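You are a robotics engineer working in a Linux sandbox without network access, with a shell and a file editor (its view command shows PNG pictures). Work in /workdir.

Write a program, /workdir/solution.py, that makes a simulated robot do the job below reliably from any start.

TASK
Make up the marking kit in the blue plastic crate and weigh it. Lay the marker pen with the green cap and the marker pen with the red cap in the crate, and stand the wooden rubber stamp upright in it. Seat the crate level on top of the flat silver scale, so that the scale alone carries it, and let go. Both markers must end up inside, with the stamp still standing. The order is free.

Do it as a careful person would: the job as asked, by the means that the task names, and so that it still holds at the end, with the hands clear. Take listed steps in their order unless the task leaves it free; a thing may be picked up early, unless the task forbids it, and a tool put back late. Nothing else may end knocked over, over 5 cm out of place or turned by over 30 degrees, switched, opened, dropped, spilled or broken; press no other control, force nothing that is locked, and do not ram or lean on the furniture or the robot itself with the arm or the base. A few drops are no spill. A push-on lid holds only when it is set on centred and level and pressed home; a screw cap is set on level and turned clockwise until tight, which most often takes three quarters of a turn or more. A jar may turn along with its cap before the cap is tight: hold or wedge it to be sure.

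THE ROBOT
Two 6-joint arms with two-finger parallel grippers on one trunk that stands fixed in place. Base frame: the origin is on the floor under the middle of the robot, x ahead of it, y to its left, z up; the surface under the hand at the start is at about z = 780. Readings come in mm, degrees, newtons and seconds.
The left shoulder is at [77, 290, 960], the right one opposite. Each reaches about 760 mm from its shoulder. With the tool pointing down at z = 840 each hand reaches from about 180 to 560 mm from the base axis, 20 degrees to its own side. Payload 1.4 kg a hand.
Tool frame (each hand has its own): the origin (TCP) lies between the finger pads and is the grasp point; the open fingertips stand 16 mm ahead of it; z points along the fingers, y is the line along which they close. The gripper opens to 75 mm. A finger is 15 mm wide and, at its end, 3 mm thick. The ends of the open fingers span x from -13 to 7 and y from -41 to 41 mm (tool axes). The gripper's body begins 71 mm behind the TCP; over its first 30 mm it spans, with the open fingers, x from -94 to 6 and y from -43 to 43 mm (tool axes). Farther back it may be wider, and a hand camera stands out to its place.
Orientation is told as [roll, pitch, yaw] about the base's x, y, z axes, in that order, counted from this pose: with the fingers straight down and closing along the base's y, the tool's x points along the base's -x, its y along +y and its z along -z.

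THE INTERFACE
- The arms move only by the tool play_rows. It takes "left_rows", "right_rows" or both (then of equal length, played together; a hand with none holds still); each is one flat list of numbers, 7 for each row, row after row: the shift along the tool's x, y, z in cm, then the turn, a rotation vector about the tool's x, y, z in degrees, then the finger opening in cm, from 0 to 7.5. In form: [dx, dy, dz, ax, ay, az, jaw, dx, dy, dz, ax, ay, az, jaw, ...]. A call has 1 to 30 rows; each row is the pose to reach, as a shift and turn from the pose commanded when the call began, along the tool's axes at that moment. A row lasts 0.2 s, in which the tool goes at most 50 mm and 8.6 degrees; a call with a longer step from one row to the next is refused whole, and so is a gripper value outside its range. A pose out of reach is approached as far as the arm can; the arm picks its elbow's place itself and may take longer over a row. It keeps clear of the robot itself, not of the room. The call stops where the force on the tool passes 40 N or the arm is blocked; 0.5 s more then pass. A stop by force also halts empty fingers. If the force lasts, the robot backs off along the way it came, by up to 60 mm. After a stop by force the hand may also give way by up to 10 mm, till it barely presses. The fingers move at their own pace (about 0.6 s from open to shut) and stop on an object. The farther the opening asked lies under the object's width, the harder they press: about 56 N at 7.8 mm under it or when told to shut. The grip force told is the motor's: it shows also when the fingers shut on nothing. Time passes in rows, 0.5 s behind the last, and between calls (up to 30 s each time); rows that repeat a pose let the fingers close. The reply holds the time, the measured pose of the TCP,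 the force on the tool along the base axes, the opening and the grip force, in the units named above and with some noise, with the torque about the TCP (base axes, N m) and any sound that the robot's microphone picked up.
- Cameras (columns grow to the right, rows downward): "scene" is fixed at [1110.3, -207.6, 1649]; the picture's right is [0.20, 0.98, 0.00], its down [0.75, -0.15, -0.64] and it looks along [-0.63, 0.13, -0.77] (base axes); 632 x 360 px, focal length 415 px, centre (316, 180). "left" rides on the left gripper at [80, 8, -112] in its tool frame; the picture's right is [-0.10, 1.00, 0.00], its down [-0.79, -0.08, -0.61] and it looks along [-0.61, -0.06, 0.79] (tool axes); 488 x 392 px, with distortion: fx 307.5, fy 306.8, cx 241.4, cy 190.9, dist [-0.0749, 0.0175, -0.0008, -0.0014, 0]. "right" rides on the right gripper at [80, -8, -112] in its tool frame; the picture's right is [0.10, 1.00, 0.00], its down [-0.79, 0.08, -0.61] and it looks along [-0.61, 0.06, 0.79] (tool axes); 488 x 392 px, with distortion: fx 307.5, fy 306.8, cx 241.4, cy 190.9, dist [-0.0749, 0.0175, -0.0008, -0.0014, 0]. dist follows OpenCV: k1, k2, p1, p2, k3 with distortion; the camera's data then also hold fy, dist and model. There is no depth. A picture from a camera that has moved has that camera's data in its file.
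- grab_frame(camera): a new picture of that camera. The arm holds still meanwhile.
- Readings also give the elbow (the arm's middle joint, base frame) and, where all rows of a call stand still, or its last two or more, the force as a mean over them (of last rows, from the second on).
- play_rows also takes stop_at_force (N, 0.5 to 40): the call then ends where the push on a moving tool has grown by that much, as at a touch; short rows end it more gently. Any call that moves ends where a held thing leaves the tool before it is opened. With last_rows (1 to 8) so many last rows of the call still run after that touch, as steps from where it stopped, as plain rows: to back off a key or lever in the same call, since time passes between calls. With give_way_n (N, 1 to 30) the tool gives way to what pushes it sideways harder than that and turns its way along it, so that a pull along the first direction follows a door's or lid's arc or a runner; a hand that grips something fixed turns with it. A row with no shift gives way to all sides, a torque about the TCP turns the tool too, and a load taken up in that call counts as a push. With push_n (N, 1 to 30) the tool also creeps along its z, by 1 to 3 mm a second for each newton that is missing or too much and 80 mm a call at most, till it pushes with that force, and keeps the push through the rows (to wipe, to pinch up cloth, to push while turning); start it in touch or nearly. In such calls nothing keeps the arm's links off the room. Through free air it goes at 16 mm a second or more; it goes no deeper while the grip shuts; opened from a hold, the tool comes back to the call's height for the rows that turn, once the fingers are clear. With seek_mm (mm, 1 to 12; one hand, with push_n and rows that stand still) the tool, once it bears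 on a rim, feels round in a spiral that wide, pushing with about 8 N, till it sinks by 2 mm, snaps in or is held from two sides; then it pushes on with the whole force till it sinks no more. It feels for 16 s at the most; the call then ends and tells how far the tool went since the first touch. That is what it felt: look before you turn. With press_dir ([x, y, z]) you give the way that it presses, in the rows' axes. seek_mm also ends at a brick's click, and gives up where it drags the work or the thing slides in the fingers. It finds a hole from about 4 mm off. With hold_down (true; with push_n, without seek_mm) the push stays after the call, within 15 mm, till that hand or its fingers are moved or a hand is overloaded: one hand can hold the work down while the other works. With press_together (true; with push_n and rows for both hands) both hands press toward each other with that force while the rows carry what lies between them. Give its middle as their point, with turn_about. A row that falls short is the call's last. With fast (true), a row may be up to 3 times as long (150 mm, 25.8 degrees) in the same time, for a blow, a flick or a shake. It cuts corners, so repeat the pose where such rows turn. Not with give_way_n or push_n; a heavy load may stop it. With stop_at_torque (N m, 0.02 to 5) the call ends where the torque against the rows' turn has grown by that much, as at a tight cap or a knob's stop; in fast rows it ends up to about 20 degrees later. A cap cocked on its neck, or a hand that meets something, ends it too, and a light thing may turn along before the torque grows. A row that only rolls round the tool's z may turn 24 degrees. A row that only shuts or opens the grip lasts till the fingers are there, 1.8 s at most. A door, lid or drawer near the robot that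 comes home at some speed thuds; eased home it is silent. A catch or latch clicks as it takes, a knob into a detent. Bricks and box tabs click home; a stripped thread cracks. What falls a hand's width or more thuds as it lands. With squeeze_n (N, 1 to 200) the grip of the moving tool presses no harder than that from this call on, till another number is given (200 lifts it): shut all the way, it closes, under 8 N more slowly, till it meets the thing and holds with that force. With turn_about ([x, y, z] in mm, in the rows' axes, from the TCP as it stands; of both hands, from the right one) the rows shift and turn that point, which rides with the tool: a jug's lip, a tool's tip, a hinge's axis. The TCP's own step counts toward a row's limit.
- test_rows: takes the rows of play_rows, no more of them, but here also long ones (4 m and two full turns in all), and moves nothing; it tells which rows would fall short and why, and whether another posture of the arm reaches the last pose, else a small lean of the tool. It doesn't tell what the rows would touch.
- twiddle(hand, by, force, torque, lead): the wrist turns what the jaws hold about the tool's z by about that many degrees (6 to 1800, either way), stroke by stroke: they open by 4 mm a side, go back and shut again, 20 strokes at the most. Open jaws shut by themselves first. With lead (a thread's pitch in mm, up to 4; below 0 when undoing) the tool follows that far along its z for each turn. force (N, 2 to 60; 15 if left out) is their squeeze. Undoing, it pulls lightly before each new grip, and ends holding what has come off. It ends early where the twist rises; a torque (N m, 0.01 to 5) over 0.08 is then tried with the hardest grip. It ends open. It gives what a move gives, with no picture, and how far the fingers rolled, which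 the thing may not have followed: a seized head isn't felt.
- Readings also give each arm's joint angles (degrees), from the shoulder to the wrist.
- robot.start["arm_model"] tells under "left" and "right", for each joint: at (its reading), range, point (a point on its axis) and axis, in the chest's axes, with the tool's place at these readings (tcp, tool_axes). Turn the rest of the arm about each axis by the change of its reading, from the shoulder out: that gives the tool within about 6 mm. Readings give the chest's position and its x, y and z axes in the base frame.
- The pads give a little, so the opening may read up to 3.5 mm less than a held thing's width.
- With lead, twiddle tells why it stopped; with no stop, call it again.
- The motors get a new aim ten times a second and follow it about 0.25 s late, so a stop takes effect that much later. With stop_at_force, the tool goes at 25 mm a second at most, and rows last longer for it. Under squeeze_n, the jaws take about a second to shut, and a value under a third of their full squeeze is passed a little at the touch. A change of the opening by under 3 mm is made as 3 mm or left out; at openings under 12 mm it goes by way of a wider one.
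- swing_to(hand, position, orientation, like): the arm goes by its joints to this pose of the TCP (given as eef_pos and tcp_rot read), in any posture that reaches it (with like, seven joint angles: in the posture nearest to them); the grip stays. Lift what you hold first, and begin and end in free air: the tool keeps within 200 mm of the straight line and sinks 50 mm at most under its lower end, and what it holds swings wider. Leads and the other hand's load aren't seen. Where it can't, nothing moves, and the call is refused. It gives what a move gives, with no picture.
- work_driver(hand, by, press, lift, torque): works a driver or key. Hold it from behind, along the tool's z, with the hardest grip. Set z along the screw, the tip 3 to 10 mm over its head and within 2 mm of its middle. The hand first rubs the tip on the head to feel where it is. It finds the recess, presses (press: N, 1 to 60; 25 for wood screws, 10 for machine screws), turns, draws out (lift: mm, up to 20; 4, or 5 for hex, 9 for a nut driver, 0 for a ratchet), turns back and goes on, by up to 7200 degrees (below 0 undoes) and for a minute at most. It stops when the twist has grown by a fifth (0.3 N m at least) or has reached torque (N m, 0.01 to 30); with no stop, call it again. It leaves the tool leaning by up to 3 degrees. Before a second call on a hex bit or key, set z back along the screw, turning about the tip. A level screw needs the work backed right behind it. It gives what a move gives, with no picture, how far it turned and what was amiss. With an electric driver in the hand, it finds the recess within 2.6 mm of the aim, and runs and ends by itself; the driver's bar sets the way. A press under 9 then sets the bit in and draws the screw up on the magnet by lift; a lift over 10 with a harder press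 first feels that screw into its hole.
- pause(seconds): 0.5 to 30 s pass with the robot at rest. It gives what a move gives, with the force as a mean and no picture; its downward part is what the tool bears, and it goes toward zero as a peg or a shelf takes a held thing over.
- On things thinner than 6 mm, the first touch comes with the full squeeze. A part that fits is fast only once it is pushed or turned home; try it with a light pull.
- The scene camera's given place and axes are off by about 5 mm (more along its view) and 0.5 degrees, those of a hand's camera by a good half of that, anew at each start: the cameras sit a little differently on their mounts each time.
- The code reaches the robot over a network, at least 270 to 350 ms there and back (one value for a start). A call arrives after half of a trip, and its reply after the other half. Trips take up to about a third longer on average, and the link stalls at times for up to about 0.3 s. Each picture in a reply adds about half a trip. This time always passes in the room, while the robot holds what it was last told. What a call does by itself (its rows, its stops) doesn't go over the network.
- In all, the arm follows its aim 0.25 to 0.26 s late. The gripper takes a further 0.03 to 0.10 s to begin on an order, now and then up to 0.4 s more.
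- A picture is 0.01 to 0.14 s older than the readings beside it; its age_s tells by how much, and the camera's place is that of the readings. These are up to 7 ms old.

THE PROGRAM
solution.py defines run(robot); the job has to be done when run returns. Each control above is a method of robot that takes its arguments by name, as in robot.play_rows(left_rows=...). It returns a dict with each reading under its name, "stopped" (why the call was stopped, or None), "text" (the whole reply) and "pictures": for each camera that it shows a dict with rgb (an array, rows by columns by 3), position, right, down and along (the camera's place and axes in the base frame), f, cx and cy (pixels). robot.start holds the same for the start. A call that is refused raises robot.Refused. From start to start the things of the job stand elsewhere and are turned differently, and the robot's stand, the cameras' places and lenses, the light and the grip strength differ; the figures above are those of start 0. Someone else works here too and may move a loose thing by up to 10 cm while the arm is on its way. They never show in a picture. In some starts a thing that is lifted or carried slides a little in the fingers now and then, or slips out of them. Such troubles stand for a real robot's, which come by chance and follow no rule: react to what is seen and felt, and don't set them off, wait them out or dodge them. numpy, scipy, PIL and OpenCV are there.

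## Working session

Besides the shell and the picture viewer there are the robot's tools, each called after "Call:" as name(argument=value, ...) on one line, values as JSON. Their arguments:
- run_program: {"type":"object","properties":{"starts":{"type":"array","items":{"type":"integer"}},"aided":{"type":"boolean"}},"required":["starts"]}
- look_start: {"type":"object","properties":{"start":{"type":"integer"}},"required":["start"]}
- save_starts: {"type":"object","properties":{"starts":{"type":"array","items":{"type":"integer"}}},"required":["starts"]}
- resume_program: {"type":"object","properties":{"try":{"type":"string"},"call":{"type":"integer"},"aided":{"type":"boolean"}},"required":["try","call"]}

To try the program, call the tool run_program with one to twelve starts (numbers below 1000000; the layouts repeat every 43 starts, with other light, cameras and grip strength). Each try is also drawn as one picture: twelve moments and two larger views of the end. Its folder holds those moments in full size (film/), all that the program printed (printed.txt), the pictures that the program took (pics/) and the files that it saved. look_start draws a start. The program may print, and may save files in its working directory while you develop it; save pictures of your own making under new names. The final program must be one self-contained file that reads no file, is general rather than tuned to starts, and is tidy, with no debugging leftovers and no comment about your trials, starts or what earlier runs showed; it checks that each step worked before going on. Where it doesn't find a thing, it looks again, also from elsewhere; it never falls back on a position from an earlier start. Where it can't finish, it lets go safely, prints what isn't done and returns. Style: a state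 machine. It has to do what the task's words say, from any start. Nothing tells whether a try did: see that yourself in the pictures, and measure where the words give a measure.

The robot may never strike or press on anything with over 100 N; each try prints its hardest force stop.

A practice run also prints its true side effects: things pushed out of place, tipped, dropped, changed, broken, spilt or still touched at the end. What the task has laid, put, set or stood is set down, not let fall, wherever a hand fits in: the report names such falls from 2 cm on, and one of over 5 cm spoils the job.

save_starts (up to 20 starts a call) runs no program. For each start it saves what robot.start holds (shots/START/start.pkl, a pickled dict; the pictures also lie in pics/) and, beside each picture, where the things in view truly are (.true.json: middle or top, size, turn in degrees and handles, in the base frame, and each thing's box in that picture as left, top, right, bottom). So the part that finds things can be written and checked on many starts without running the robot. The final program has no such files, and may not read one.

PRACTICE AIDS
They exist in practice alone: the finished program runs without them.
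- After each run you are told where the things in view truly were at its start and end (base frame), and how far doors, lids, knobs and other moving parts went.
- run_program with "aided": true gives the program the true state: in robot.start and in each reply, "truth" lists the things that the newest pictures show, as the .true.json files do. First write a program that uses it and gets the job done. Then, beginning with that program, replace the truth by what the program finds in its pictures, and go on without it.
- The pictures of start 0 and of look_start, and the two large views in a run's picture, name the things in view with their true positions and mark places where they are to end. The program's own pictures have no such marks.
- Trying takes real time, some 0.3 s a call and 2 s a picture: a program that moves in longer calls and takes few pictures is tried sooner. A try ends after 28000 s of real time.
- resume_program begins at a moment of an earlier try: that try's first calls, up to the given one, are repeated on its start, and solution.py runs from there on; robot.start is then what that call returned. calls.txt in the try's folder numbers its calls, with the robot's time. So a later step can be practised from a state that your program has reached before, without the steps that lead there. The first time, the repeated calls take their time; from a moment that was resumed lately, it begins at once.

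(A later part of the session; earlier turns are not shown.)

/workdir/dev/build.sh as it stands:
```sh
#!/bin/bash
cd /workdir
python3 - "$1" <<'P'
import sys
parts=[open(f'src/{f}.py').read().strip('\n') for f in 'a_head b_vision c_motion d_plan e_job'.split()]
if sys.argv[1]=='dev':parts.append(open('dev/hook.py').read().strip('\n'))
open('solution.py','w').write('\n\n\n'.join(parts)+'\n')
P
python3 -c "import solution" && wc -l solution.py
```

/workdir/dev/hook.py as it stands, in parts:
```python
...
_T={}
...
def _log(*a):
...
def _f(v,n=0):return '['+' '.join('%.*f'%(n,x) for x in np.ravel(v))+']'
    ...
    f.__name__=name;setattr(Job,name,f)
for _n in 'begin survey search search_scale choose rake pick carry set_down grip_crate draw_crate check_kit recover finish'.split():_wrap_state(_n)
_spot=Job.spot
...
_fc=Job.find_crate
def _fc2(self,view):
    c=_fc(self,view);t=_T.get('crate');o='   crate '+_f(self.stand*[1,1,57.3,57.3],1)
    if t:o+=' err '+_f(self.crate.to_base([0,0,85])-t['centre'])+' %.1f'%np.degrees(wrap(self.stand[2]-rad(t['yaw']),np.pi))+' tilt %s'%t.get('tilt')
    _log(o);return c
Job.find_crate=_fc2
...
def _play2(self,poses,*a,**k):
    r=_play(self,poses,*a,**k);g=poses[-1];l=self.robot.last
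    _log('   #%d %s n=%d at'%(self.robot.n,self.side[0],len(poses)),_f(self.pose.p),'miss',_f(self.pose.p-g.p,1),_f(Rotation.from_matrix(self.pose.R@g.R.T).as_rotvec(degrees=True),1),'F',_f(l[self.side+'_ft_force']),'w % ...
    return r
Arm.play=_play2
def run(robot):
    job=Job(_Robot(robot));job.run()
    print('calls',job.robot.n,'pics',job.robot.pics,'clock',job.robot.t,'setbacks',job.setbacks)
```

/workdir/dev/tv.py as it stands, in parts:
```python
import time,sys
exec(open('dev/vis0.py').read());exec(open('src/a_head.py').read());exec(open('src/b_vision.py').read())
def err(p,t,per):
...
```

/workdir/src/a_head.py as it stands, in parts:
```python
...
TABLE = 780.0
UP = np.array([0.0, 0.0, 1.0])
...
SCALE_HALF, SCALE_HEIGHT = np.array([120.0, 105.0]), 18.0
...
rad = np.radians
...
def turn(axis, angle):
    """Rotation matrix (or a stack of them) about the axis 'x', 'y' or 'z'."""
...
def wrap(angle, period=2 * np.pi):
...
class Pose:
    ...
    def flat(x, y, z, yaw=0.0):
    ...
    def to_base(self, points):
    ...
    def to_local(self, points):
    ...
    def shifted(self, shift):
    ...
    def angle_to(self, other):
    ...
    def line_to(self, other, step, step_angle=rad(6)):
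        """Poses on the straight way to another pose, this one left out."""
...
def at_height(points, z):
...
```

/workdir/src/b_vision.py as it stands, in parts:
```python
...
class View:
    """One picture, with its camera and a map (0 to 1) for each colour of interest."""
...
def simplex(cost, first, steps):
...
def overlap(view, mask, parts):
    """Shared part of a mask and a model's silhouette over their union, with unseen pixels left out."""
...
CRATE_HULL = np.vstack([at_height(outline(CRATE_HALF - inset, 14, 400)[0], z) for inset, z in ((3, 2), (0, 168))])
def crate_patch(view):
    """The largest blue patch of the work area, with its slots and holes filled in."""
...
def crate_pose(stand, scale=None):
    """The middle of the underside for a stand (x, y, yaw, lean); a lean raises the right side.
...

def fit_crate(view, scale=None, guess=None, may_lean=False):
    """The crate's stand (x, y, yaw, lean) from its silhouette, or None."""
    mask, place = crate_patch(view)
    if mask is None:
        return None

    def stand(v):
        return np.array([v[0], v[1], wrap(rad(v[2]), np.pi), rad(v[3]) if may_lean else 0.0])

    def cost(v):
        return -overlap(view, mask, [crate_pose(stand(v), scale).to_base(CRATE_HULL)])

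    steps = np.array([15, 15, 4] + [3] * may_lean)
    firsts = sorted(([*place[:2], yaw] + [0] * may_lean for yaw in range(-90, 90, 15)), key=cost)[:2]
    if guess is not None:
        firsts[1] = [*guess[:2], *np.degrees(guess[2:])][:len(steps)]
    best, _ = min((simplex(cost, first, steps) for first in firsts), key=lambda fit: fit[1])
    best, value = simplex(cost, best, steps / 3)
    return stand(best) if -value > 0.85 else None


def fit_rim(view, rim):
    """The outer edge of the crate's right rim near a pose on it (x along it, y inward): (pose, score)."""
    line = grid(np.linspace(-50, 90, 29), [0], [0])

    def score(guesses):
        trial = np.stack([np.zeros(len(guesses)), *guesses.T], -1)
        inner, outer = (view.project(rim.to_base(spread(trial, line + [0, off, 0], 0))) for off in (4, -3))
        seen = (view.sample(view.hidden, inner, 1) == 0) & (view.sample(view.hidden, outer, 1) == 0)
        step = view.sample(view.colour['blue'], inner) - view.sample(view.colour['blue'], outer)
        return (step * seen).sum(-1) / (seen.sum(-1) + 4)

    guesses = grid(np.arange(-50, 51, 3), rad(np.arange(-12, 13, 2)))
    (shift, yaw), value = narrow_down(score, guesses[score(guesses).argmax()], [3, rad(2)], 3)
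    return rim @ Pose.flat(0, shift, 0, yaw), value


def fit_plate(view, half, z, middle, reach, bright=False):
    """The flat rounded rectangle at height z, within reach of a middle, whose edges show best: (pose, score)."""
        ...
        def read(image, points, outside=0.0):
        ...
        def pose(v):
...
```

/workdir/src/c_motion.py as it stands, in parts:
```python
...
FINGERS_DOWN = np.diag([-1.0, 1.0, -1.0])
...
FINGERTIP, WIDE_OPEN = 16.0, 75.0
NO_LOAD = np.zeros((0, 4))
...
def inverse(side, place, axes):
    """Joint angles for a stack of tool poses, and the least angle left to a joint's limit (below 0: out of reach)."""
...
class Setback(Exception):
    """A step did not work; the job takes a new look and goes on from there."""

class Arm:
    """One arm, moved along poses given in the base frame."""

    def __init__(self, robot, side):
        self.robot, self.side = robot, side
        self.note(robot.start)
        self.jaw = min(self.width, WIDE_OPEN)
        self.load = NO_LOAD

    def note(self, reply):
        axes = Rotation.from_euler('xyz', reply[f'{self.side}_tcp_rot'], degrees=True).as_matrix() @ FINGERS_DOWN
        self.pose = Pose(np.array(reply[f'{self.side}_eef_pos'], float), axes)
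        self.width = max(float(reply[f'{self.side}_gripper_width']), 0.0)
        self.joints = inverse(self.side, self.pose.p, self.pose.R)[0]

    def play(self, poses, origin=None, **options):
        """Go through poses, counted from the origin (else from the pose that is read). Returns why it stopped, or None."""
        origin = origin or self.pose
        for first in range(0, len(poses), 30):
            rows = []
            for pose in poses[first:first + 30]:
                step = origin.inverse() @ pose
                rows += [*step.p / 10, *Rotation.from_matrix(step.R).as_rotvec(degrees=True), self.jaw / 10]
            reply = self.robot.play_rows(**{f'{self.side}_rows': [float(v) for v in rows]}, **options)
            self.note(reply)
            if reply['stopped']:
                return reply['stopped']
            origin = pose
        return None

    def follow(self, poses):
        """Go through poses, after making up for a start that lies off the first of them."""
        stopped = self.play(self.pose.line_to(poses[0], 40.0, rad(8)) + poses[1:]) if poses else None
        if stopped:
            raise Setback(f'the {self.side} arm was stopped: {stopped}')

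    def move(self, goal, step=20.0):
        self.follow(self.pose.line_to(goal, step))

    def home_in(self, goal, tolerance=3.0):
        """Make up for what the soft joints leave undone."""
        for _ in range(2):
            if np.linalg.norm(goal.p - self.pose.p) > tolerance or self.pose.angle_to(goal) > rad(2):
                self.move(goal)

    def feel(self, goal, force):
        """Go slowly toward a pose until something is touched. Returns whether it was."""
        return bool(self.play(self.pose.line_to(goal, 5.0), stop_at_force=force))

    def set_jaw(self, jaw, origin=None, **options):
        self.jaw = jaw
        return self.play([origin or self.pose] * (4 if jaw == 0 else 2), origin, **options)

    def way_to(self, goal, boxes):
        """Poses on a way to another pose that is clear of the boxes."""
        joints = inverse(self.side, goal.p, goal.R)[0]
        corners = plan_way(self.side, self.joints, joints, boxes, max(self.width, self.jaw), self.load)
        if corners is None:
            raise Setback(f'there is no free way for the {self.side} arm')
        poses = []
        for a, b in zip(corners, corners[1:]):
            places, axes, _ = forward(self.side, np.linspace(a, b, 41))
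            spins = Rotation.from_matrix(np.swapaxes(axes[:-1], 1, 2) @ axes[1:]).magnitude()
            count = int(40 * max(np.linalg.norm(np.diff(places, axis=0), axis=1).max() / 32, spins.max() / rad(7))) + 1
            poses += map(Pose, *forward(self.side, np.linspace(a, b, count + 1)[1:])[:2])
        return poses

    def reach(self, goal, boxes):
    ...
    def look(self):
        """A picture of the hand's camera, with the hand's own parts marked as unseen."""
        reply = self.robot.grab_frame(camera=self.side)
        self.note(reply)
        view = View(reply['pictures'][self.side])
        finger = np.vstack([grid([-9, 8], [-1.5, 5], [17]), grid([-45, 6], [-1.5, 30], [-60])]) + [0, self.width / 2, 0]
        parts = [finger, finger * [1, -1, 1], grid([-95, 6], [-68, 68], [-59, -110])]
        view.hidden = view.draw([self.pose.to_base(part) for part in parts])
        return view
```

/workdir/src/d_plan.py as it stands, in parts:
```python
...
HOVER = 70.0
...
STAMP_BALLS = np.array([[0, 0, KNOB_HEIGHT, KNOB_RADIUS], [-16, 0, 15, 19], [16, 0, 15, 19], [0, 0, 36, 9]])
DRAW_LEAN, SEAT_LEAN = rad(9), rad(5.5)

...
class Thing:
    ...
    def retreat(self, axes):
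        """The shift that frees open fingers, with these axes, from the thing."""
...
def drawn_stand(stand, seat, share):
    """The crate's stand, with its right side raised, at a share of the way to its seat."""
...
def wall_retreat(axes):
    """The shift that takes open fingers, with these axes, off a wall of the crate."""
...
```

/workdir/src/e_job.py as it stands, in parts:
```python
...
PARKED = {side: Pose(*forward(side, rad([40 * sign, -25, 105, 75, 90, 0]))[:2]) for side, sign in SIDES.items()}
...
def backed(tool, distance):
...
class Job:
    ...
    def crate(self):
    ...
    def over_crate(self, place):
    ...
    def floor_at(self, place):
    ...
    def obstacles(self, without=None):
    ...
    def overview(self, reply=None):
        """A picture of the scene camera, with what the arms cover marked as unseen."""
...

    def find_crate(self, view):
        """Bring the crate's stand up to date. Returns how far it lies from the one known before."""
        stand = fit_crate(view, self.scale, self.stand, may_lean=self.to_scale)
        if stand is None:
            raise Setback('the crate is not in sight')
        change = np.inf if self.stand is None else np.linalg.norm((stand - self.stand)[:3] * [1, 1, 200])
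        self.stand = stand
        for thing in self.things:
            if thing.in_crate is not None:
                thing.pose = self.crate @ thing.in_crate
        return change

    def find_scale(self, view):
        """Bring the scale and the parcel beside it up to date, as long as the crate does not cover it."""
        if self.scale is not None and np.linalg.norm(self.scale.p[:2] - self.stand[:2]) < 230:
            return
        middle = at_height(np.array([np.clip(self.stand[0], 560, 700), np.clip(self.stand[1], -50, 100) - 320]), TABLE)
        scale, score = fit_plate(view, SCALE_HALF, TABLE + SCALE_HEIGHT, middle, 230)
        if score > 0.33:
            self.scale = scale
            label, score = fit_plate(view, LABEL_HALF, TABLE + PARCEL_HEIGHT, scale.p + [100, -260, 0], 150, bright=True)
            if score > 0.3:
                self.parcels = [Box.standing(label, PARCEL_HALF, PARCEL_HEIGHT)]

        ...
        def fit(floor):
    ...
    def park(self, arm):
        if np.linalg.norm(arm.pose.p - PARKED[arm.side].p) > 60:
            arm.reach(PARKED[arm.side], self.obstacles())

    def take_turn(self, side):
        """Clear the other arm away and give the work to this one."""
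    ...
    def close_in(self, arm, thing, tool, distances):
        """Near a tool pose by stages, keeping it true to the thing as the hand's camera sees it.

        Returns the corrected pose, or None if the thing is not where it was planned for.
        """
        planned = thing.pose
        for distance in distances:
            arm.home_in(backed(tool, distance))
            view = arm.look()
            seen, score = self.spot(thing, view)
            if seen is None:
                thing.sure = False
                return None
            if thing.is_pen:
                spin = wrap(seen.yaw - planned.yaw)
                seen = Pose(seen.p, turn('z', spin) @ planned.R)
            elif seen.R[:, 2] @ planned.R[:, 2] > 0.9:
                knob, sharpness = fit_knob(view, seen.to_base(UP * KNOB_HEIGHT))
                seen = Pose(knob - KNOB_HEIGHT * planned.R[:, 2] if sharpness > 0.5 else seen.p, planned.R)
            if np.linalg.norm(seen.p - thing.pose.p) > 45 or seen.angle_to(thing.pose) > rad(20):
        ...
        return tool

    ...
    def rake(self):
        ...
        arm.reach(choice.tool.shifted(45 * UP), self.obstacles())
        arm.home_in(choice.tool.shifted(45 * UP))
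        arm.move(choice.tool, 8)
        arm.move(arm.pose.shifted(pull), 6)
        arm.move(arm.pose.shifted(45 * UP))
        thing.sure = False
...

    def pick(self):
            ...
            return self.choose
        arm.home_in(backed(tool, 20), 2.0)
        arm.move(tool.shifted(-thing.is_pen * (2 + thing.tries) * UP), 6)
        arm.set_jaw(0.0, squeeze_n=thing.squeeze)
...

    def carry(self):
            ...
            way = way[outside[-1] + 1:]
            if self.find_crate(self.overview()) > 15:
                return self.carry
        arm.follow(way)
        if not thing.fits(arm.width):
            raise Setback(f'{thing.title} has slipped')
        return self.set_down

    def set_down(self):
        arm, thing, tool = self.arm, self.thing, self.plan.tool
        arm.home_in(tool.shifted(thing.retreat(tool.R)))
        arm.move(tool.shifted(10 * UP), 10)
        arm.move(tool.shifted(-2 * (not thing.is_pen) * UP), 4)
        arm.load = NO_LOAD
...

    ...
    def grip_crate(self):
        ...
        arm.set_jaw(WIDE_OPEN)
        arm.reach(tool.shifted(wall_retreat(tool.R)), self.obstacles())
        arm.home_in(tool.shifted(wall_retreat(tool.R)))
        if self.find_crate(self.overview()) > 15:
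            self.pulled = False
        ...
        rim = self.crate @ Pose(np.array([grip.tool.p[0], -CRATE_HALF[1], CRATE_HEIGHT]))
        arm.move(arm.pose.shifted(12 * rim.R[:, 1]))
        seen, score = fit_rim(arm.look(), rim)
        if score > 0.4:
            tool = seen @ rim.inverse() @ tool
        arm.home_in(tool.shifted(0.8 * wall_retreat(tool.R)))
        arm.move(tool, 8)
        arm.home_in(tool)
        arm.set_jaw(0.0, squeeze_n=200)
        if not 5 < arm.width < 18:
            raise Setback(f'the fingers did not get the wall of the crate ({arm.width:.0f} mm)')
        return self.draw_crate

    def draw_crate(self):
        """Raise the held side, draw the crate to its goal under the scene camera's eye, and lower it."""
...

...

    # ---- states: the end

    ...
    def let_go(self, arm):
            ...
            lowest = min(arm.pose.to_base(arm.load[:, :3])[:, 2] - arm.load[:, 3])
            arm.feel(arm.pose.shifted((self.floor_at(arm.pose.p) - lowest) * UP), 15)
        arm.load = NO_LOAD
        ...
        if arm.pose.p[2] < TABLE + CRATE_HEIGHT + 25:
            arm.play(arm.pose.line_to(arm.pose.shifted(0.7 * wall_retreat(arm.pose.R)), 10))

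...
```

```bash
cd /workdir; grep -n "def note" -A8 dev/lib0.py; cat runs/006_start4/pics/*scene.json | head -c 900; ls runs/006_start4/pics
```

```text
40:    def note(s,o):
41-        for t in o.get('truth',[]) or []:
42-            k=t['name']
43-            if k=='marker pen':k='red' if t['centre'][1]>0 else 'green'
44-            s.truth[k]=t
45-        s.last.update(o)
46-    def pose(s,side): return np.array(s.last[side+'_eef_pos'],float),rpy(s.last[side+'_tcp_rot'])
47-    def show(s,side,tag=''):
48-        l=s.last;print(tag,side,'t',l['clock'],'p',l[side+'_eef_pos'],l[side+'_tcp_rot'],'F',l[side+'_ft_force'],l[side+'_torque'],'w',l[side+'_gripper_width'],l[side+'_grip_force'],'q',l[side+'_joint angles'],l.get('stopped'))
{"position": [1787.1, -103.5, 1976.2], "right": [0.0599, 0.9982, 0.0], "down": [0.6356, -0.0381, -0.7711], "along": [-0.7697, 0.0462, -0.6367], "f": 494.5, "cx": 316.0, "cy": 180.0, "age_s": 0.044}{"position": [1787.1, -103.5, 1976.2], "right": [0.0599, 0.9982, 0.0], "down": [0.6356, -0.0381, -0.7711], "along": [-0.7697, 0.0462, -0.6367], "f": 494.5, "cx": 316.0, "cy": 180.0, "age_s": 0.018}000_left.json
000_left.png
000_right.json
000_right.png
000_scene.json
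000_scene.png
004_scene.json
004_scene.png
```

```bash
cd /workdir; python3 - <<'E'
p='src/c_motion.py';s=open(p).read()
s=s.replace('''        reply = self.robot.grab_frame(camera=self.side)
        self.note(reply)
        view = View(reply['pictures'][self.side])
''','''        view = View(self.robot.grab_frame(camera=self.side)['pictures'][self.side])
''')
open(p,'w').write(s)
E
dev/build.sh dev
```

```text
1439 solution.py
```

Call:
run_program(starts=[4], aided=true)

```text
start 4: the program ran to its end; ended at 260 s after 122 calls; force stops 0; side effects: parcel was pushed out of place; parcel was pushed out of place; scale was pushed out of place; parcel was pushed out of place; picture: runs/007_start4/film.png
truly, at the start (base frame, mm): marker pen middle [351.0, -249.0, 789.0], turned -99.0 degrees; route crate top [608.0, 0.0, 792.0], turned 0.0 degrees; marker pen middle [635.0, 300.0, 789.0], turned -25.0 degrees; rubber stamp middle [417.0, 218.0, 819.0], turned -175.0 degrees; plastic crate middle [608.0, 0.0, 865.0], turned 0.0 degrees; kitchen scale middle [608.0, -270.0, 789.0], turned 90.0 degrees
truly, at the end (base frame, mm): marker pen middle [511.0, -232.0, 800.0], turned -76.0 degrees; route crate top [569.0, -274.0, 792.0], turned 0.0 degrees; marker pen middle [469.0, -299.0, 801.0], turned -90.0 degrees; rubber stamp middle [575.0, -211.0, 831.0], turned -46.0 degrees; plastic crate middle [569.0, -274.0, 865.0], turned 0.0 degrees; kitchen scale middle [606.0, -522.0, 789.0], turned 90.0 degrees
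truly, parts that move: kitchen scale tare button slides from 0 (shut) to 2 (open) mm: -0 at the start, -0 to -0 on the way, -0 at the end; print key slides from 0 (shut) to 3 (open) mm: -0 at the start, -0 to -0 on the way, -0 at the end; printer lid turns from 0 (shut) to 105 (open) degrees: -0 at the start, -0 to -0 on the way, -0 at the end
Done: the kit is in the crate, and the crate on the scale.
calls 122 pics 35 clock 259.8 setbacks 0
```

```bash
cd /workdir; cat runs/007_start4/log.txt | tail -n +12 | cut -c1-150
```

```text
   spot stamp 0.63 [436 220 780] yaw -9 up 1.0 err [19 2] -14 | true [417 218 819] tilt 0
choose #3 t=8 
pick #3 t=8 green
   plan cost 1.2 tilt 8 into=True tool [362 -238 796]
   #4 r n=2 at [213 -429 1065] miss [-0.4 0.0 0.1] [0.0 -0.1 0.3] F [2 0 2] w 50.0
   #5 r n=14 at [363 -249 868] miss [1.3 -2.0 2.9] [-0.4 -0.6 0.1] F [0 -0 2] w 50.0
   #6 r n=1 at [362 -247 866] miss [0.1 -0.1 0.2] [-0.1 -0.1 0.0] F [1 -1 0] w 50.0
   #7 pic right
   spot green 0.93 [347 -255 789] yaw -97 up 1.0 err [-4 -6] 2 | true [351 -249 789] tilt 0
   #8 r n=3 at [347 -255 828] miss [0.1 2.5 -0.0] [0.3 -0.0 0.4] F [3 -0 2] w 50.0
   #9 pic right
   spot green 0.96 [349 -255 789] yaw -97 up 1.0 err [-2 -6] 2 | true [351 -249 789] tilt 0
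   #10 r n=1 at [348 -256 817] miss [-0.8 1.1 0.6] [0.3 0.1 0.1] F [-0 1 2] w 50.0
   #11 r n=4 at [350 -255 796] miss [1.4 -1.3 2.7] [0.0 0.1 -0.3] F [-2 0 5] w 50.0
   #12 r n=4 at [344 -254 795] miss [-6.1 1.1 -0.9] [0.4 1.3 -0.0] F [-0 -0 5] w 16.6
   #13 r n=6 at [344 -258 840] miss [-0.4 2.7 -9.5] [-0.1 -0.2 -0.1] F [-1 1 -3] w 16.6
carry #13 t=31 
   #14 r n=29 at [555 29 1043] miss [-1.1 -1.5 10.1] [-0.3 -1.2 0.3] F [-12 -6 -6] w 16.6
   #15 pic scene
   crate [613.1 6.0 -1.1 0.0] err [5 6 0] -1.1 tilt 0
   #16 r n=7 at [552 29 854] miss [0.1 1.0 2.5] [-0.2 -0.2 -0.1] F [5 4 1] w 16.6
set_down #16 t=41 
   plan cost 1.1 tilt 19 at [-60 20 21]
   #17 r n=4 at [552 28 818] miss [0.0 0.6 1.0] [-0.1 0.1 -0.1] F [0 0 2] w 16.4
   #18 r n=3 at [554 29 810] miss [2.0 1.5 3.0] [0.7 -0.3 -0.1] F [9 5 3] w 16.4
   #19 r n=2 at [562 32 814] miss [8.8 2.7 4.4] [1.3 -2.1 -0.1] F [7 4 2] w 41.4
   #20 r n=5 at [551 26 831] miss [-11.2 -5.9 -28.5] [-2.0 3.8 -0.0] F [1 2 -2] w 41.6
   #21 pic right
   spot green 0.86 [553 32 801] yaw -76 up 1.0 err [3 -9] -1 | true [550 41 800] tilt 54
survey #21 t=48 
   #23 r n=37 at [217 -431 1071] miss [2.9 -1.9 6.8] [-0.2 -1.4 0.2] F [2 1 2] w 41.6
   #24 pic scene
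   crate [613.1 6.0 -1.1 0.0] err [5 6 0] -1.1 tilt 0
   fit_plate [616 -266 780] 0 0.52 true [608 -270 789]
   fit_plate [785 -505 780] 2 0.58
   spot red 0.80 [645 307 789] yaw -28 up 1.0 err [10 7] -3 | true [635 300 789] tilt 0
   spot stamp 0.64 [439 219 780] yaw -9 up 1.0 err [22 1] -14 | true [417 218 819] tilt 0
choose #24 t=58 
pick #24 t=58 stamp
   plan cost 2.4 tilt 34 into=True tool [440 215 840]
   #25 l n=2 at [214 429 1065] miss [-0.5 -0.1 -0.7] [-0.1 0.0 0.1] F [0 0 -0] w 75.0
   #26 l n=17 at [449 253 900] miss [-1.2 0.5 2.0] [0.5 -0.5 -0.4] F [-1 1 1] w 75.0
   #27 pic left
   spot stamp 0.95 [414 216 780] yaw 4 up 1.0 err [-3 -2] -1 | true [417 218 819] tilt 0
   fit_knob [413 217 840] d [-0.9 0.6 -1.4] 0.64
   #28 l n=3 at [419 231 860] miss [1.0 1.0 -5.4] [0.1 0.7 -0.3] F [6 2 -1] w 75.0
   #29 l n=1 at [418 230 864] miss [-0.5 0.1 -1.3] [-0.0 0.2 -0.0] F [4 1 -1] w 75.0
   #30 pic left
   spot stamp 0.95 [414 216 780] yaw 5 up 1.0 err [-3 -2] -0 | true [417 218 819] tilt 0
   fit_knob [411 216 833] d [-3.0 -0.2 -7.5] 0.72
   #31 l n=1 at [415 222 853] miss [0.9 -0.7 3.5] [0.1 -0.2 0.1] F [4 2 -1] w 75.0
   #32 l n=1 at [414 222 850] miss [0.2 -0.2 1.1] [0.1 -0.3 0.0] F [2 1 1] w 75.0
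   #33 l n=4 at [412 212 835] miss [1.0 0.0 3.0] [0.2 -1.0 -0.0] F [-1 0 2] w 75.0
   #34 l n=4 at [411 211 833] miss [-1.1 -0.6 -2.4] [-0.4 0.5 0.1] F [-1 0 1] w 27.8
   #35 l n=6 at [414 231 873] miss [-2.8 -4.0 -7.3] [-0.8 1.6 0.2] F [-1 -0 -3] w 27.8
carry #35 t=84 
   #37 l n=47 at [576 58 1042] miss [-3.3 3.0 9.5] [0.1 -1.0 -0.1] F [2 -2 1] w 27.8
   #38 pic scene
   crate [613.6 6.0 -1.1 0.0] err [6 6 0] -1.1 tilt 0
   #39 l n=5 at [582 51 912] miss [0.5 -2.5 1.6] [0.1 -0.3 -0.2] F [-9 7 -2] w 27.8
set_down #39 t=98 
   plan cost 0.7 tilt 34 at [-0 60 12]
   #40 l n=7 at [617 70 861] miss [-0.1 1.1 -0.8] [0.4 -0.1 0.3] F [-9 5 -0] w 27.8
   #41 l n=3 at [618 69 852] miss [0.3 -0.1 1.9] [-0.3 0.1 -0.1] F [-4 3 0] w 27.8
   #42 l n=2 at [618 69 852] miss [0.3 -0.1 0.4] [-0.0 -0.1 -0.0] F [-6 4 0] w 66.8
   #43 l n=7 at [585 54 899] miss [2.7 0.2 -11.5] [-0.0 0.7 -0.2] F [5 -5 -0] w 66.8
   #44 pic left
   spot stamp 0.87 [615 58 792] yaw 133 up 1.0 err [1 -4] -1 | true [614 62 831] tilt 0
survey #44 t=105 
   #46 l n=35 at [212 430 1071] miss [-2.1 1.0 6.1] [0.7 -0.7 -0.1] F [2 0 2] w 66.8
   #47 pic scene
   crate [612.6 2.6 -1.2 0.0] err [5 3 0] -1.2 tilt 0
   fit_plate [616 -266 780] 0 0.51 true [608 -270 789]
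   fit_plate [785 -505 780] 2 0.59
   spot red 0.81 [645 306 789] yaw -27 up 1.0 err [10 6] -2 | true [635 300 789] tilt 0
choose #47 t=114 
pick #47 t=114 red
   plan cost 4.2 tilt 24 into=True tool [641 307 795]
   #48 l n=2 at [212 430 1070] miss [-0.2 -0.3 -0.2] [-0.1 -0.1 0.2] F [2 0 1] w 50.2
   #49 l n=21 at [612 310 865] miss [-0.8 -1.6 6.4] [-0.5 -0.9 0.3] F [2 1 2] w 50.2
   #50 l n=1 at [612 311 855] miss [-1.2 -1.5 -3.9] [-0.2 0.8 0.2] F [-13 1 -2] w 50.2
   #51 l n=1 at [613 312 853] miss [-0.4 -0.6 -6.1] [-0.2 0.6 -0.1] F [5 -0 0] w 50.2
   #52 pic left
   spot red 0.92 [649 298 789] yaw -26 up 1.0 err [14 -2] -1 | true [635 300 789] tilt 0
   #53 l n=2 at [631 303 832] miss [-1.0 1.6 7.6] [0.3 -0.7 -0.4] F [-7 0 1] w 50.2
   #54 l n=1 at [635 302 824] miss [2.4 0.3 -0.4] [0.1 -0.3 -0.2] F [6 0 1] w 50.2
   #55 pic left
   spot red 0.92 [645 298 789] yaw -30 up 1.0 err [10 -2] -5 | true [635 300 789] tilt 0
   #56 l n=1 at [633 302 813] miss [-0.1 0.6 0.4] [0.2 -0.0 0.8] F [8 1 0] w 50.2
   #57 l n=4 at [637 300 801] miss [-4.6 0.4 8.9] [0.2 0.9 0.2] F [-11 0 3] w 50.2
   #58 l n=4 at [641 298 799] miss [4.4 -1.9 -1.5] [-0.5 -0.8 -0.5] F [-2 0 3] w 15.6
   #59 l n=6 at [622 300 829] miss [-1.6 -2.3 -21.0] [0.1 1.1 0.1] F [3 -0 -1] w 15.6
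carry #59 t=141 
   #60 l n=24 at [562 3 1025] miss [-3.8 4.8 13.1] [-0.3 -0.7 0.3] F [2 -1 3] w 15.6
   #61 pic scene
   crate [613.9 6.0 -1.1 0.0] err [6 6 0] -1.1 tilt 0
   #62 l n=6 at [513 -33 858] miss [1.9 -2.0 2.4] [-0.4 -0.1 -0.2] F [-7 5 -0] w 15.6
set_down #62 t=150 
   plan cost 3.3 tilt 24 at [-101 -43 21]
   #63 l n=1 at [510 -30 851] miss [-0.7 0.7 -5.4] [0.3 0.4 -0.1] F [-2 2 -0] w 15.6
   #64 l n=1 at [510 -30 850] miss [-0.6 0.8 -6.4] [0.3 0.4 -0.2] F [-3 2 0] w 15.6
   #65 l n=3 at [511 -31 827] miss [0.0 -0.5 6.3] [-0.1 -0.2 -0.2] F [-1 2 2] w 15.6
   #66 l n=5 at [512 -32 816] miss [1.0 -1.1 5.3] [-0.4 -0.6 -0.1] F [-5 4 0] w 15.6
   #67 l n=2 at [512 -32 815] miss [-0.2 0.1 -1.5] [0.1 0.1 0.1] F [-4 3 1] w 41.6
   #68 l n=5 at [509 -30 845] miss [-2.5 1.5 -15.3] [0.9 1.1 -0.1] F [-1 2 -2] w 41.6
   #69 pic left
   spot red 0.91 [514 -39 801] yaw -91 up 1.0 err [6 -13] -1 | true [508 -26 801] tilt 18
survey #69 t=159 
   #71 l n=42 at [214 427 1069] miss [0.6 -2.0 4.3] [-0.1 -1.5 -0.7] F [2 0 2] w 41.6
   #72 pic scene
   crate [613.2 6.0 -1.1 0.0] err [5 6 0] -1.1 tilt 0
   fit_plate [616 -266 780] 0 0.51 true [608 -270 789]
   fit_plate [782 -505 780] 2 0.58
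choose #72 t=170 
grip_crate #72 t=170 
   goal [606 -256 0 0]
   plan_crate_grip 1.0 [-70 -144 145] tilt 30
   #73 r n=2 at [215 -431 1070] miss [-1.4 0.3 -1.3] [0.2 0.2 -0.0] F [1 -1 0] w 74.4
   #74 r n=20 at [518 -136 993] miss [-4.2 0.1 0.5] [0.2 0.6 0.3] F [-7 -4 -2] w 74.4
   #75 r n=1 at [523 -136 994] miss [0.6 0.3 1.0] [0.3 -0.1 0.2] F [-7 -2 -3] w 74.4
   #76 pic scene
   crate [624.6 -5.5 0.6 4.8] err [17 2 12] 0.6 tilt 0
survey #76 t=181 
   #77 r n=21 at [216 -428 1064] miss [2.2 1.6 -0.3] [-0.7 -0.6 -0.6] F [2 -1 2] w 74.4
   #78 pic scene
   crate [625.0 -5.1 0.5 5.0] err [17 2 12] 0.5 tilt 0
   fit_plate [616 -265 780] 0 0.51 true [608 -270 789]
   fit_plate [785 -507 780] 2 0.59
choose #78 t=187 
grip_crate #78 t=187 
   goal [606 -255 0 0]
   plan_crate_grip 1.1 [-90 -144 145] tilt 30
   #79 r n=2 at [216 -428 1064] miss [-0.1 0.1 -0.2] [0.0 0.0 0.0] F [2 -0 2] w 74.4
   #80 r n=20 at [513 -132 1022] miss [-5.5 1.8 4.9] [0.6 -0.3 0.3] F [-5 -3 -2] w 74.4
   #81 r n=1 at [517 -132 1011] miss [-0.8 2.0 -6.1] [-0.1 1.0 0.1] F [-7 -3 -4] w 74.4
   #82 r n=1 at [520 -132 1014] miss [2.3 1.9 -3.8] [-0.1 0.1 0.1] F [10 5 5] w 74.4
   #83 pic scene
   crate [624.8 -6.0 0.2 4.8] err [17 1 12] 0.2 tilt 0
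   #84 r n=1 at [520 -125 1020] miss [-0.9 -5.1 7.0] [0.2 -0.8 -0.2] F [-6 -4 -3] w 74.4
   #85 pic right
   fit_rim [0.0 -8.4 0.0] 0.5 0.88
   #86 r n=2 at [522 -140 993] miss [0.2 3.3 -11.3] [-0.9 1.2 -0.3] F [8 4 3] w 74.4
   #87 r n=1 at [522 -142 1006] miss [0.4 0.6 1.3] [0.1 -0.2 0.0] F [-1 1 -0] w 74.4
   #88 r n=8 at [536 -145 965] miss [0.2 0.1 14.1] [0.5 -1.4 -0.1] F [2 2 3] w 74.4
   #89 r n=1 at [536 -145 949] miss [0.0 0.3 -1.8] [-0.1 0.2 0.0] F [-1 -1 1] w 74.4
   #90 r n=4 at [536 -146 947] miss [-0.6 -0.8 -1.5] [1.0 0.5 -0.5] F [-1 -1 2] w 11.0
draw_crate #90 t=209 
   #91 pic scene
   crate [625.5 -5.4 0.6 5.2] err [17 1 13] 0.6 tilt 0
   #92 r n=5 at [535 -135 960] miss [-0.8 -0.4 -6.0] [2.1 0.6 -0.6] F [-12 -9 -5] w 10.8
   #93 pic scene
   crate [623.1 -1.1 0.4 6.6] err [15 2 10] 0.4 tilt 2
   #94 r n=11 at [535 -179 953] miss [6.1 35.8 -12.7] [3.9 0.5 2.6] F [8 7 -3] w 10.2
   #95 pic scene
   crate [615.2 -27.7 2.9 2.7] err [13 3 10] 0.9 tilt 1
   #96 r n=10 at [524 -250 965] miss [-5.4 7.1 -0.9] [-0.1 2.1 4.5] F [7 5 -5] w 10.0
   #97 pic scene
   crate [591.0 -97.9 6.4 3.7] err [9 7 6] 0.4 tilt 3
   #98 r n=10 at [512 -316 967] miss [-11.3 8.9 0.9] [0.8 1.9 2.5] F [7 7 -6] w 10.0
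   #99 pic scene
   crate [578.6 -153.4 4.2 0.4] err [11 12 8] -1.8 tilt 3
   #100 r n=10 at [496 -393 972] miss [-27.2 2.3 7.3] [0.3 3.3 2.2] F [-4 7 -10] w 10.0
   #101 pic scene
   crate [560.8 -226.3 4.9 -1.4] err [13 12 6] -1.1 tilt 4
   #102 r n=6 at [518 -420 974] miss [-10.0 -1.1 12.0] [0.1 1.2 0.3] F [-10 11 -10] w 10.0
   #103 pic scene
   crate [588.3 -261.4 1.9 -0.2] err [10 8 -1] -0.1 tilt 5
   #104 r n=3 at [535 -421 969] miss [4.8 -9.6 7.0] [-0.5 -1.1 0.2] F [-11 7 -10] w 10.2
   #105 pic scene
   crate [615.1 -269.6 1.1 1.8] err [14 7 7] 1.1 tilt 4
   #106 r n=3 at [541 -414 956] miss [18.5 -8.7 -5.8] [-0.4 -2.8 -1.3] F [2 2 -3] w 10.2
   #107 pic scene
   crate [640.3 -256.5 -2.3 -0.6] err [22 13 14] -0.3 tilt 1
   #108 r n=4 at [524 -411 953] miss [11.0 5.5 -8.7] [-0.5 -1.3 -2.0] F [14 3 -6] w 10.0
   #109 pic scene
   crate [629.2 -260.0 -1.7 1.8] err [24 11 19] 1.3 tilt 1
   #110 r n=3 at [504 -410 960] miss [-2.0 -1.4 -2.5] [-1.0 0.3 -0.1] F [12 2 -6] w 10.0
   #111 pic scene
   crate [602.9 -265.3 -0.2 3.2] err [23 7 19] 0.8 tilt 2
   #112 r n=2 at [504 -409 960] miss [-3.9 -8.4 -1.6] [-0.2 0.3 -0.4] F [5 2 -8] w 10.0
   #113 r n=9 at [498 -420 953] miss [-5.9 2.5 14.5] [-2.9 0.3 1.5] F [-2 7 -8] w 10.0
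   #114 r n=2 at [507 -450 973] miss [9.3 -29.0 19.3] [-1.9 -4.6 -7.4] F [1 -0 -2] w 75.0
   #115 r n=7 at [492 -450 1040] miss [2.3 -1.7 -0.8] [-0.3 -0.7 -0.8] F [-3 2 -5] w 75.0
survey #115 t=245 
   #116 r n=12 at [215 -432 1071] miss [1.4 -2.7 6.2] [-0.6 -1.2 0.3] F [2 -0 3] w 75.0
   #117 pic scene
   crate [588.5 -262.0 -0.1 0.5] err [20 13 19] -0.1 tilt 0
choose #117 t=248 
check_kit #117 t=248 
   #118 pic scene
   spot green 0.50 [534 -219 820] yaw -73 up 1.0 err [23 13] 3 | true [511 -232 800] tilt 54
   spot red 0.82 [498 -289 820] yaw -91 up 1.0 err [29 10] -1 | true [469 -299 801] tilt 18
   spot stamp 0.43 [599 -202 810] yaw 162 up 1.0 err [24 9] 28 | true [575 -211 831] tilt 0
   #119 r n=19 at [559 -227 943] miss [-3.9 -2.1 3.0] [0.1 -0.2 -0.2] F [-9 0 -2] w 75.0
   #120 pic right
   spot stamp 0.72 [567 -211 810] yaw -45 up 1.0 err [-8 -0] 1 | true [575 -211 831] tilt 0
survey #120 t=254 
   #121 r n=19 at [220 -428 1063] miss [5.8 1.5 -1.4] [-0.1 0.2 0.0] F [2 0 2] w 75.0
   #122 pic scene
   crate [588.8 -261.9 -0.1 0.5] err [20 13 19] -0.1 tilt 0
choose #122 t=260 
finish #122 t=260 
```

View /workdir/runs/007_start4/film.png

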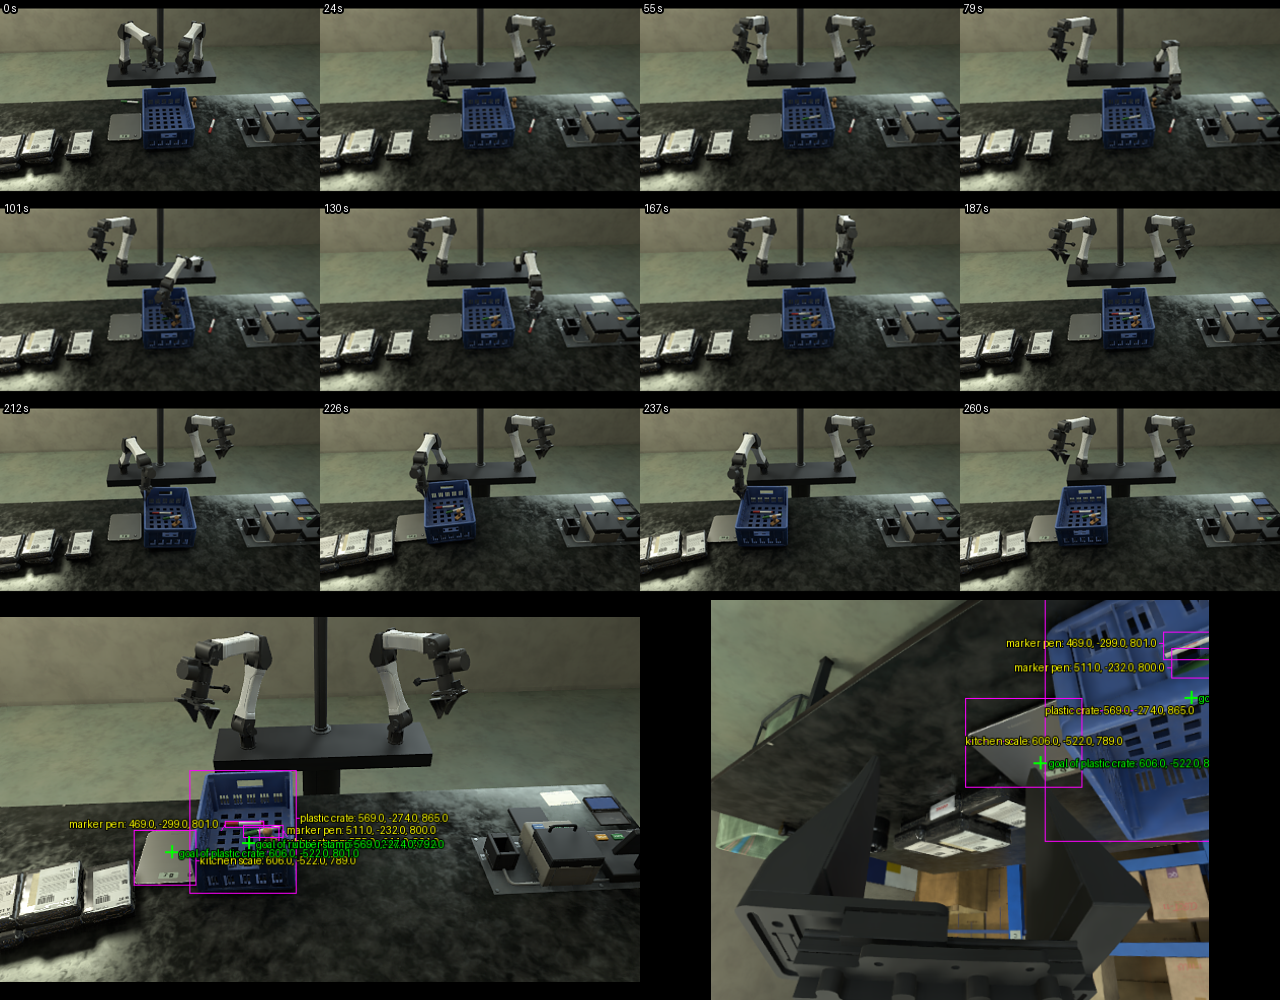

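```bash
cd /workdir
python3 - <<'E'
p='src/c_motion.py';s=open(p).read()
a=s.index('class Arm:');b=s.index('    def way_to')
s=s[:a]+'''class Arm:
    """One arm. Its soft joints leave the tool's pose some way off the aim that was commanded."""

    def __init__(self, robot, side):
        self.robot, self.side = robot, side
        self.note(robot.start)
        self.aim = self.pose
        self.jaw = min(self.width, WIDE_OPEN)
        self.load = NO_LOAD

    def note(self, reply):
        axes = Rotation.from_euler('xyz', reply[f'{self.side}_tcp_rot'], degrees=True).as_matrix() @ FINGERS_DOWN
        self.pose = Pose(np.array(reply[f'{self.side}_eef_pos'], float), axes)
        self.width = max(float(reply[f'{self.side}_gripper_width']), 0.0)
        self.joints = inverse(self.side, self.pose.p, self.pose.R)[0]

    def play(self, aims, **options):
        """Go through aims, given in the base frame. Returns why the arm stopped, or None."""
        for first in range(0, len(aims), 30):
            rows = []
            for aim in aims[first:first + 30]:
                step = self.aim.inverse() @ aim
                rows += [*step.p / 10, *Rotation.from_matrix(step.R).as_rotvec(degrees=True), self.jaw / 10]
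            reply = self.robot.play_rows(**{f'{self.side}_rows': [float(v) for v in rows]}, **options)
            self.note(reply)
            self.aim = self.pose if reply['stopped'] else aim
            if reply['stopped']:
                return reply['stopped']
        return None

    def follow(self, aims):
        stopped = aims and self.play(self.aim.line_to(aims[0], 40.0, rad(8)) + aims[1:])
        if stopped:
            raise Setback(f'the {self.side} arm was stopped: {stopped}')

    def move(self, aim, step=20.0):
        self.follow(self.aim.line_to(aim, step))

    def nudge(self, goal, step=20.0):
        """Change the aim by what the tool lacks of a pose."""
        self.move(Pose(self.aim.p + goal.p - self.pose.p, goal.R @ self.pose.R.T @ self.aim.R), step)

    def set_jaw(self, jaw, **options):
        self.jaw = jaw
        self.play([self.aim] * (4 if jaw == 0 else 2), **options)

    def settle_at(self, pose):
        """Name a nearby pose outright, so that the aim is known exactly again."""
        angles = Rotation.from_matrix(pose.R @ FINGERS_DOWN).as_euler('xyz', degrees=True)
        self.note(self.robot.swing_to(hand=self.side, position=pose.p.tolist(), orientation=angles.tolist()))
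        self.aim = pose

'''+s[b:]
open(p,'w').write(s)

p='src/b_vision.py';s=open(p).read()
a=s.index('def fit_crate(');b=s.index('def fit_rim(')
s=s[:a]+'''def resting_lean(stand, scale):
    """The lean that the crate takes by itself."""
    return min(rad(np.arange(0, 12, 0.5)), key=lambda lean: crate_pose([*stand[:3], lean], scale).p[2])


def fit_crate(view, scale, lean, guess=None):
    """The stand (x, y, yaw, lean) of a crate with a known lean, from its silhouette, or None."""
    mask, place = crate_patch(view)
    if mask is None:
        return None

    def stand(v):
        return np.array([v[0], v[1], wrap(rad(v[2]), np.pi), lean])

    def cost(v):
        return -overlap(view, mask, [crate_pose(stand(v), scale).to_base(CRATE_HULL)])

    firsts = sorted(([*place[:2], yaw] for yaw in range(-90, 90, 15)), key=cost)[:2]
    if guess is not None:
        firsts[1] = [*guess[:2], np.degrees(guess[2])]
    best, _ = min((simplex(cost, first, [15, 15, 4]) for first in firsts), key=lambda fit: fit[1])
    best, value = simplex(cost, best, [5, 5, 1.5])
    return stand(best) if -value > 0.85 else None


'''+s[b:]
open(p,'w').write(s)

p='src/d_plan.py';s=open(p).read()
s=s.replace("rad(9), rad(5.5)","rad(11), rad(8)")
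open(p,'w').write(s)

p='src/e_job.py';s=open(p).read()
def rep(a,b):
    global s
    assert s.count(a)==1,(s.count(a),a)
    s=s.replace(a,b)
rep('''    def find_crate(self, view):
        """Bring the crate's stand up to date. Returns how far it lies from the one known before."""
        stand = fit_crate(view, self.scale, self.stand, may_lean=self.to_scale)
        if stand is None:''','''    def find_crate(self, view, held_lean=None):
        """Bring the crate's stand up to date. Returns how far it lies from the one known before."""
        stand = fit_crate(view, self.scale, held_lean or 0.0, self.stand)
        if stand is not None and held_lean is None and (lean := resting_lean(stand, self.scale)):
            stand = fit_crate(view, self.scale, lean, stand)
        if stand is None:''')
rep('''        """Bring the scale and the parcel beside it up to date, as long as the crate does not cover it."""
        if self.scale is not None and np.linalg.norm(self.scale.p[:2] - self.stand[:2]) < 230:
            return
        middle = at_height(np.array([np.clip(self.stand[0], 560, 700), np.clip(self.stand[1], -50, 100) - 320]), TABLE)
        scale, score = fit_plate(view, SCALE_HALF, TABLE + SCALE_HEIGHT, middle, 230)
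        if score > 0.33:''','''        """Bring the scale and the parcel beside it up to date; one that the crate should cover has to show clearly."""
        covered = self.scale is not None and self.over_crate(self.scale.p)
        middle = Pose.flat(620, -270, TABLE) if self.scale is None else self.scale
        scale, score = fit_plate(view, SCALE_HALF, TABLE + SCALE_HEIGHT, middle.p, 270)
        if score > (0.45 if covered else 0.33):''')
rep('''            arm.reach(PARKED[arm.side], self.obstacles())
''','''            arm.reach(PARKED[arm.side], self.obstacles())
            arm.settle_at(PARKED[arm.side])
''')
rep('''            arm.home_in(backed(tool, distance))
            view = arm.look()''','''            if distance < HOVER:
                arm.nudge(backed(tool, distance))
            view = arm.look()''')
rep('''        arm.home_in(choice.tool.shifted(45 * UP))
        arm.move(choice.tool, 8)
        arm.move(arm.pose.shifted(pull), 6)
        arm.move(arm.pose.shifted(45 * UP))''','''        arm.nudge(choice.tool, 8)
        arm.move(arm.aim.shifted(pull), 6)
        arm.move(arm.pose.shifted(55 * UP))''')
rep('''        arm.home_in(backed(tool, 20), 2.0)
        arm.move(tool.shifted(-thing.is_pen * (2 + thing.tries) * UP), 6)''','''        arm.nudge(backed(tool, 17), 8)
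        arm.nudge(tool.shifted(-thing.is_pen * (2 + thing.tries) * UP), 6)''')
rep('''        arm.home_in(tool.shifted(thing.retreat(tool.R)))
        arm.move(tool.shifted(10 * UP), 10)
        arm.move(tool.shifted(-2 * (not thing.is_pen) * UP), 4)''','''        arm.nudge(tool.shifted(14 * UP), 10)
        arm.nudge(tool.shifted(-2 * (not thing.is_pen) * UP), 4)''')
rep('''        arm.home_in(tool.shifted(wall_retreat(tool.R)))
        if self.find''','''        if self.find''')
rep('''        arm.move(arm.pose.shifted(12 * rim.R[:, 1]))
''','')
rep('''        arm.reach(tool.shifted(wall_retreat(tool.R)), self.obstacles())''','''        arm.reach(tool.shifted(wall_retreat(tool.R) + 10 * self.crate.R[:, 1]), self.obstacles())''')
rep('''        arm.home_in(tool.shifted(0.8 * wall_retreat(tool.R)))
        arm.move(tool, 8)
        arm.home_in(tool)
''','''        for share in (0.7, 0.25, 0):
            arm.nudge(tool.shifted(share * wall_retreat(tool.R)), 8)
''')
a=s.index('    def draw_crate(self):');b=s.index('    # ---- states: the end')
s=s[:a]+'''    def haul(self, stand, step):
        """Change the hand's aim by what the held crate lacks of a stand, and see where that has brought it."""
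        arm, (_, _, yaw, lean) = self.arm, self.stand
        grip = crate_pose([*stand[:2], yaw, stand[3]], self.scale).to_base(self.hold.p)
        lack = grip - [*self.crate.to_base(self.hold.p)[:2], arm.pose.p[2]]
        twist = np.clip(0.7 * (stand[2] - yaw), -rad(4), rad(4)) * (arm.aim.angle_to(arm.pose) < rad(10))
        spin = turn('z', yaw + twist) @ turn('x', lean - stand[3]) @ turn('z', -yaw)
        arm.move(Pose(arm.aim.p + lack, spin @ arm.aim.R), step)
        if not 5 < arm.width < 18:
            raise Setback('the crate has slipped')
        self.stand[3] = stand[3]
        self.find_crate(self.overview(), stand[3])
        return grip[2] - arm.pose.p[2]

    def raise_crate(self):
        """Tip the crate up till its right side is well above the scale."""
        for _ in range(4):
            if self.haul(drawn_stand(self.stand, self.goal, 0), 5) < 5:
                return self.draw_crate
        raise Setback('the crate does not come up')

    def draw_crate(self):
        for _ in range(9):
            way = np.linalg.norm((self.goal - self.stand)[:2])
            if way < 13:
                break
            stand = drawn_stand(self.stand, self.goal, min(0.8 + way / 400, 75 / way))
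            stand[2:] = self.goal[2], stand[3] * self.to_scale
            self.haul(stand, 8)
        return self.lower_crate

    def lower_crate(self):
        arm = self.arm
        for _ in range(3 * self.to_scale):
            if self.haul(np.append(self.stand[:3], 0), 3) > -4:
                break
        arm.move(arm.pose, 6)
        arm.set_jaw(WIDE_OPEN)
        arm.move(arm.pose.shifted(wall_retreat(arm.pose.R)), 10)
        return self.survey

'''+s[b:]
rep('''        return self.draw_crate

    def haul''','''        self.find_crate(self.overview())
        self.hold = self.crate.inverse() @ arm.pose
        return self.raise_crate if self.to_scale else self.draw_crate

    def haul''')
rep('''            arm.feel(arm.pose.shifted((self.floor_at(arm.pose.p) - lowest) * UP), 15)''','''            arm.play(arm.aim.line_to(arm.pose.shifted((self.floor_at(arm.pose.p) - lowest) * UP), 5), stop_at_force=20)''')
rep('''arm.play(arm.pose.line_to(arm.pose.shifted(0.7''','''arm.play(arm.aim.line_to(arm.pose.shifted(0.7''')
open(p,'w').write(s)

p='dev/hook.py';s=open(p).read()
rep("grip_crate draw_crate check","grip_crate raise_crate draw_crate lower_crate check")
rep("def _fc2(self,view):\n    c=_fc(self,view)","def _fc2(self,view,*a):\n    c=_fc(self,view,*a)")
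rep("    _log(o);return c","""    if self.arm is not None and len(self.arm.load) and self.thing.name in _T:
        t=_T[self.thing.name];h=self.hold.p if self.thing.is_pen else self.hold.to_base(UP*39)
        o+='\\n   held: model '+_f(h)+' true '+_f(self.arm.pose.to_local(t['centre']))+' tilt %s'%t.get('tilt')
    if a and 'scale' in _T:o+=' scale '+_f(_T['scale']['centre'][:2])+(' stamp %s'%_T['stamp'].get('tilt') if 'stamp' in _T else '')
    _log(o);return c""")
rep("""'miss',_f(self.pose.p-g.p,1),_f(Rotation.from_matrix(self.pose.R@g.R.T).as_rotvec(degrees=True),1),""","""'off',_f(self.pose.p-g.p),_f(Rotation.from_matrix(self.pose.R@g.R.T).as_rotvec(degrees=True)),*(['dq',_f(np.degrees(self.joints-inverse(self.side,g.p,g.R)[0]),1)] if _DQ else []),""")
rep("_T={}","_T={};_DQ=True")
s=s.replace("def run(robot):","""_nudge=Arm.nudge
def _nudge2(self,goal,*a):
    _nudge(self,goal,*a);_log('      nudge miss',_f(self.pose.p-goal.p,1))
Arm.nudge=_nudge2
def run(robot):""")
open(p,'w').write(s)
E
dev/build.sh dev; python3 dev/mont.py 3 1 runs/007_start4/pics/02[78]_left.png runs/007_start4/pics/03[01]_left.png runs/007_start4/pics/08[56]_right.png runs/007_start4/pics/00[78]_right.png runs/007_start4/pics/05[23]_left.png runs/007_start4/pics/04[45]_left.png 2>&1 | tail -1; ls runs/007_start4/pics | grep png | tr '\n' ' '
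```

```text
1455 solution.py
FileNotFoundError: [Errno 2] No such file or directory: 'runs/007_start4/pics/02[78]_left.png'
000_left.png 000_right.png 000_scene.png 004_scene.png 009_right.png 012_right.png 020_scene.png 027_right.png 031_scene.png 035_left.png 039_left.png 050_scene.png 057_left.png 061_scene.png 068_left.png 071_left.png 079_scene.png 088_left.png 092_scene.png 097_scene.png 099_scene.png 105_scene.png 107_right.png 113_scene.png 115_scene.png 117_scene.png 119_scene.png 121_scene.png 123_scene.png 125_scene.png 127_scene.png 129_scene.png 131_scene.png 133_scene.png 139_scene.png 140_scene.png 142_right.png 144_scene.png 
```

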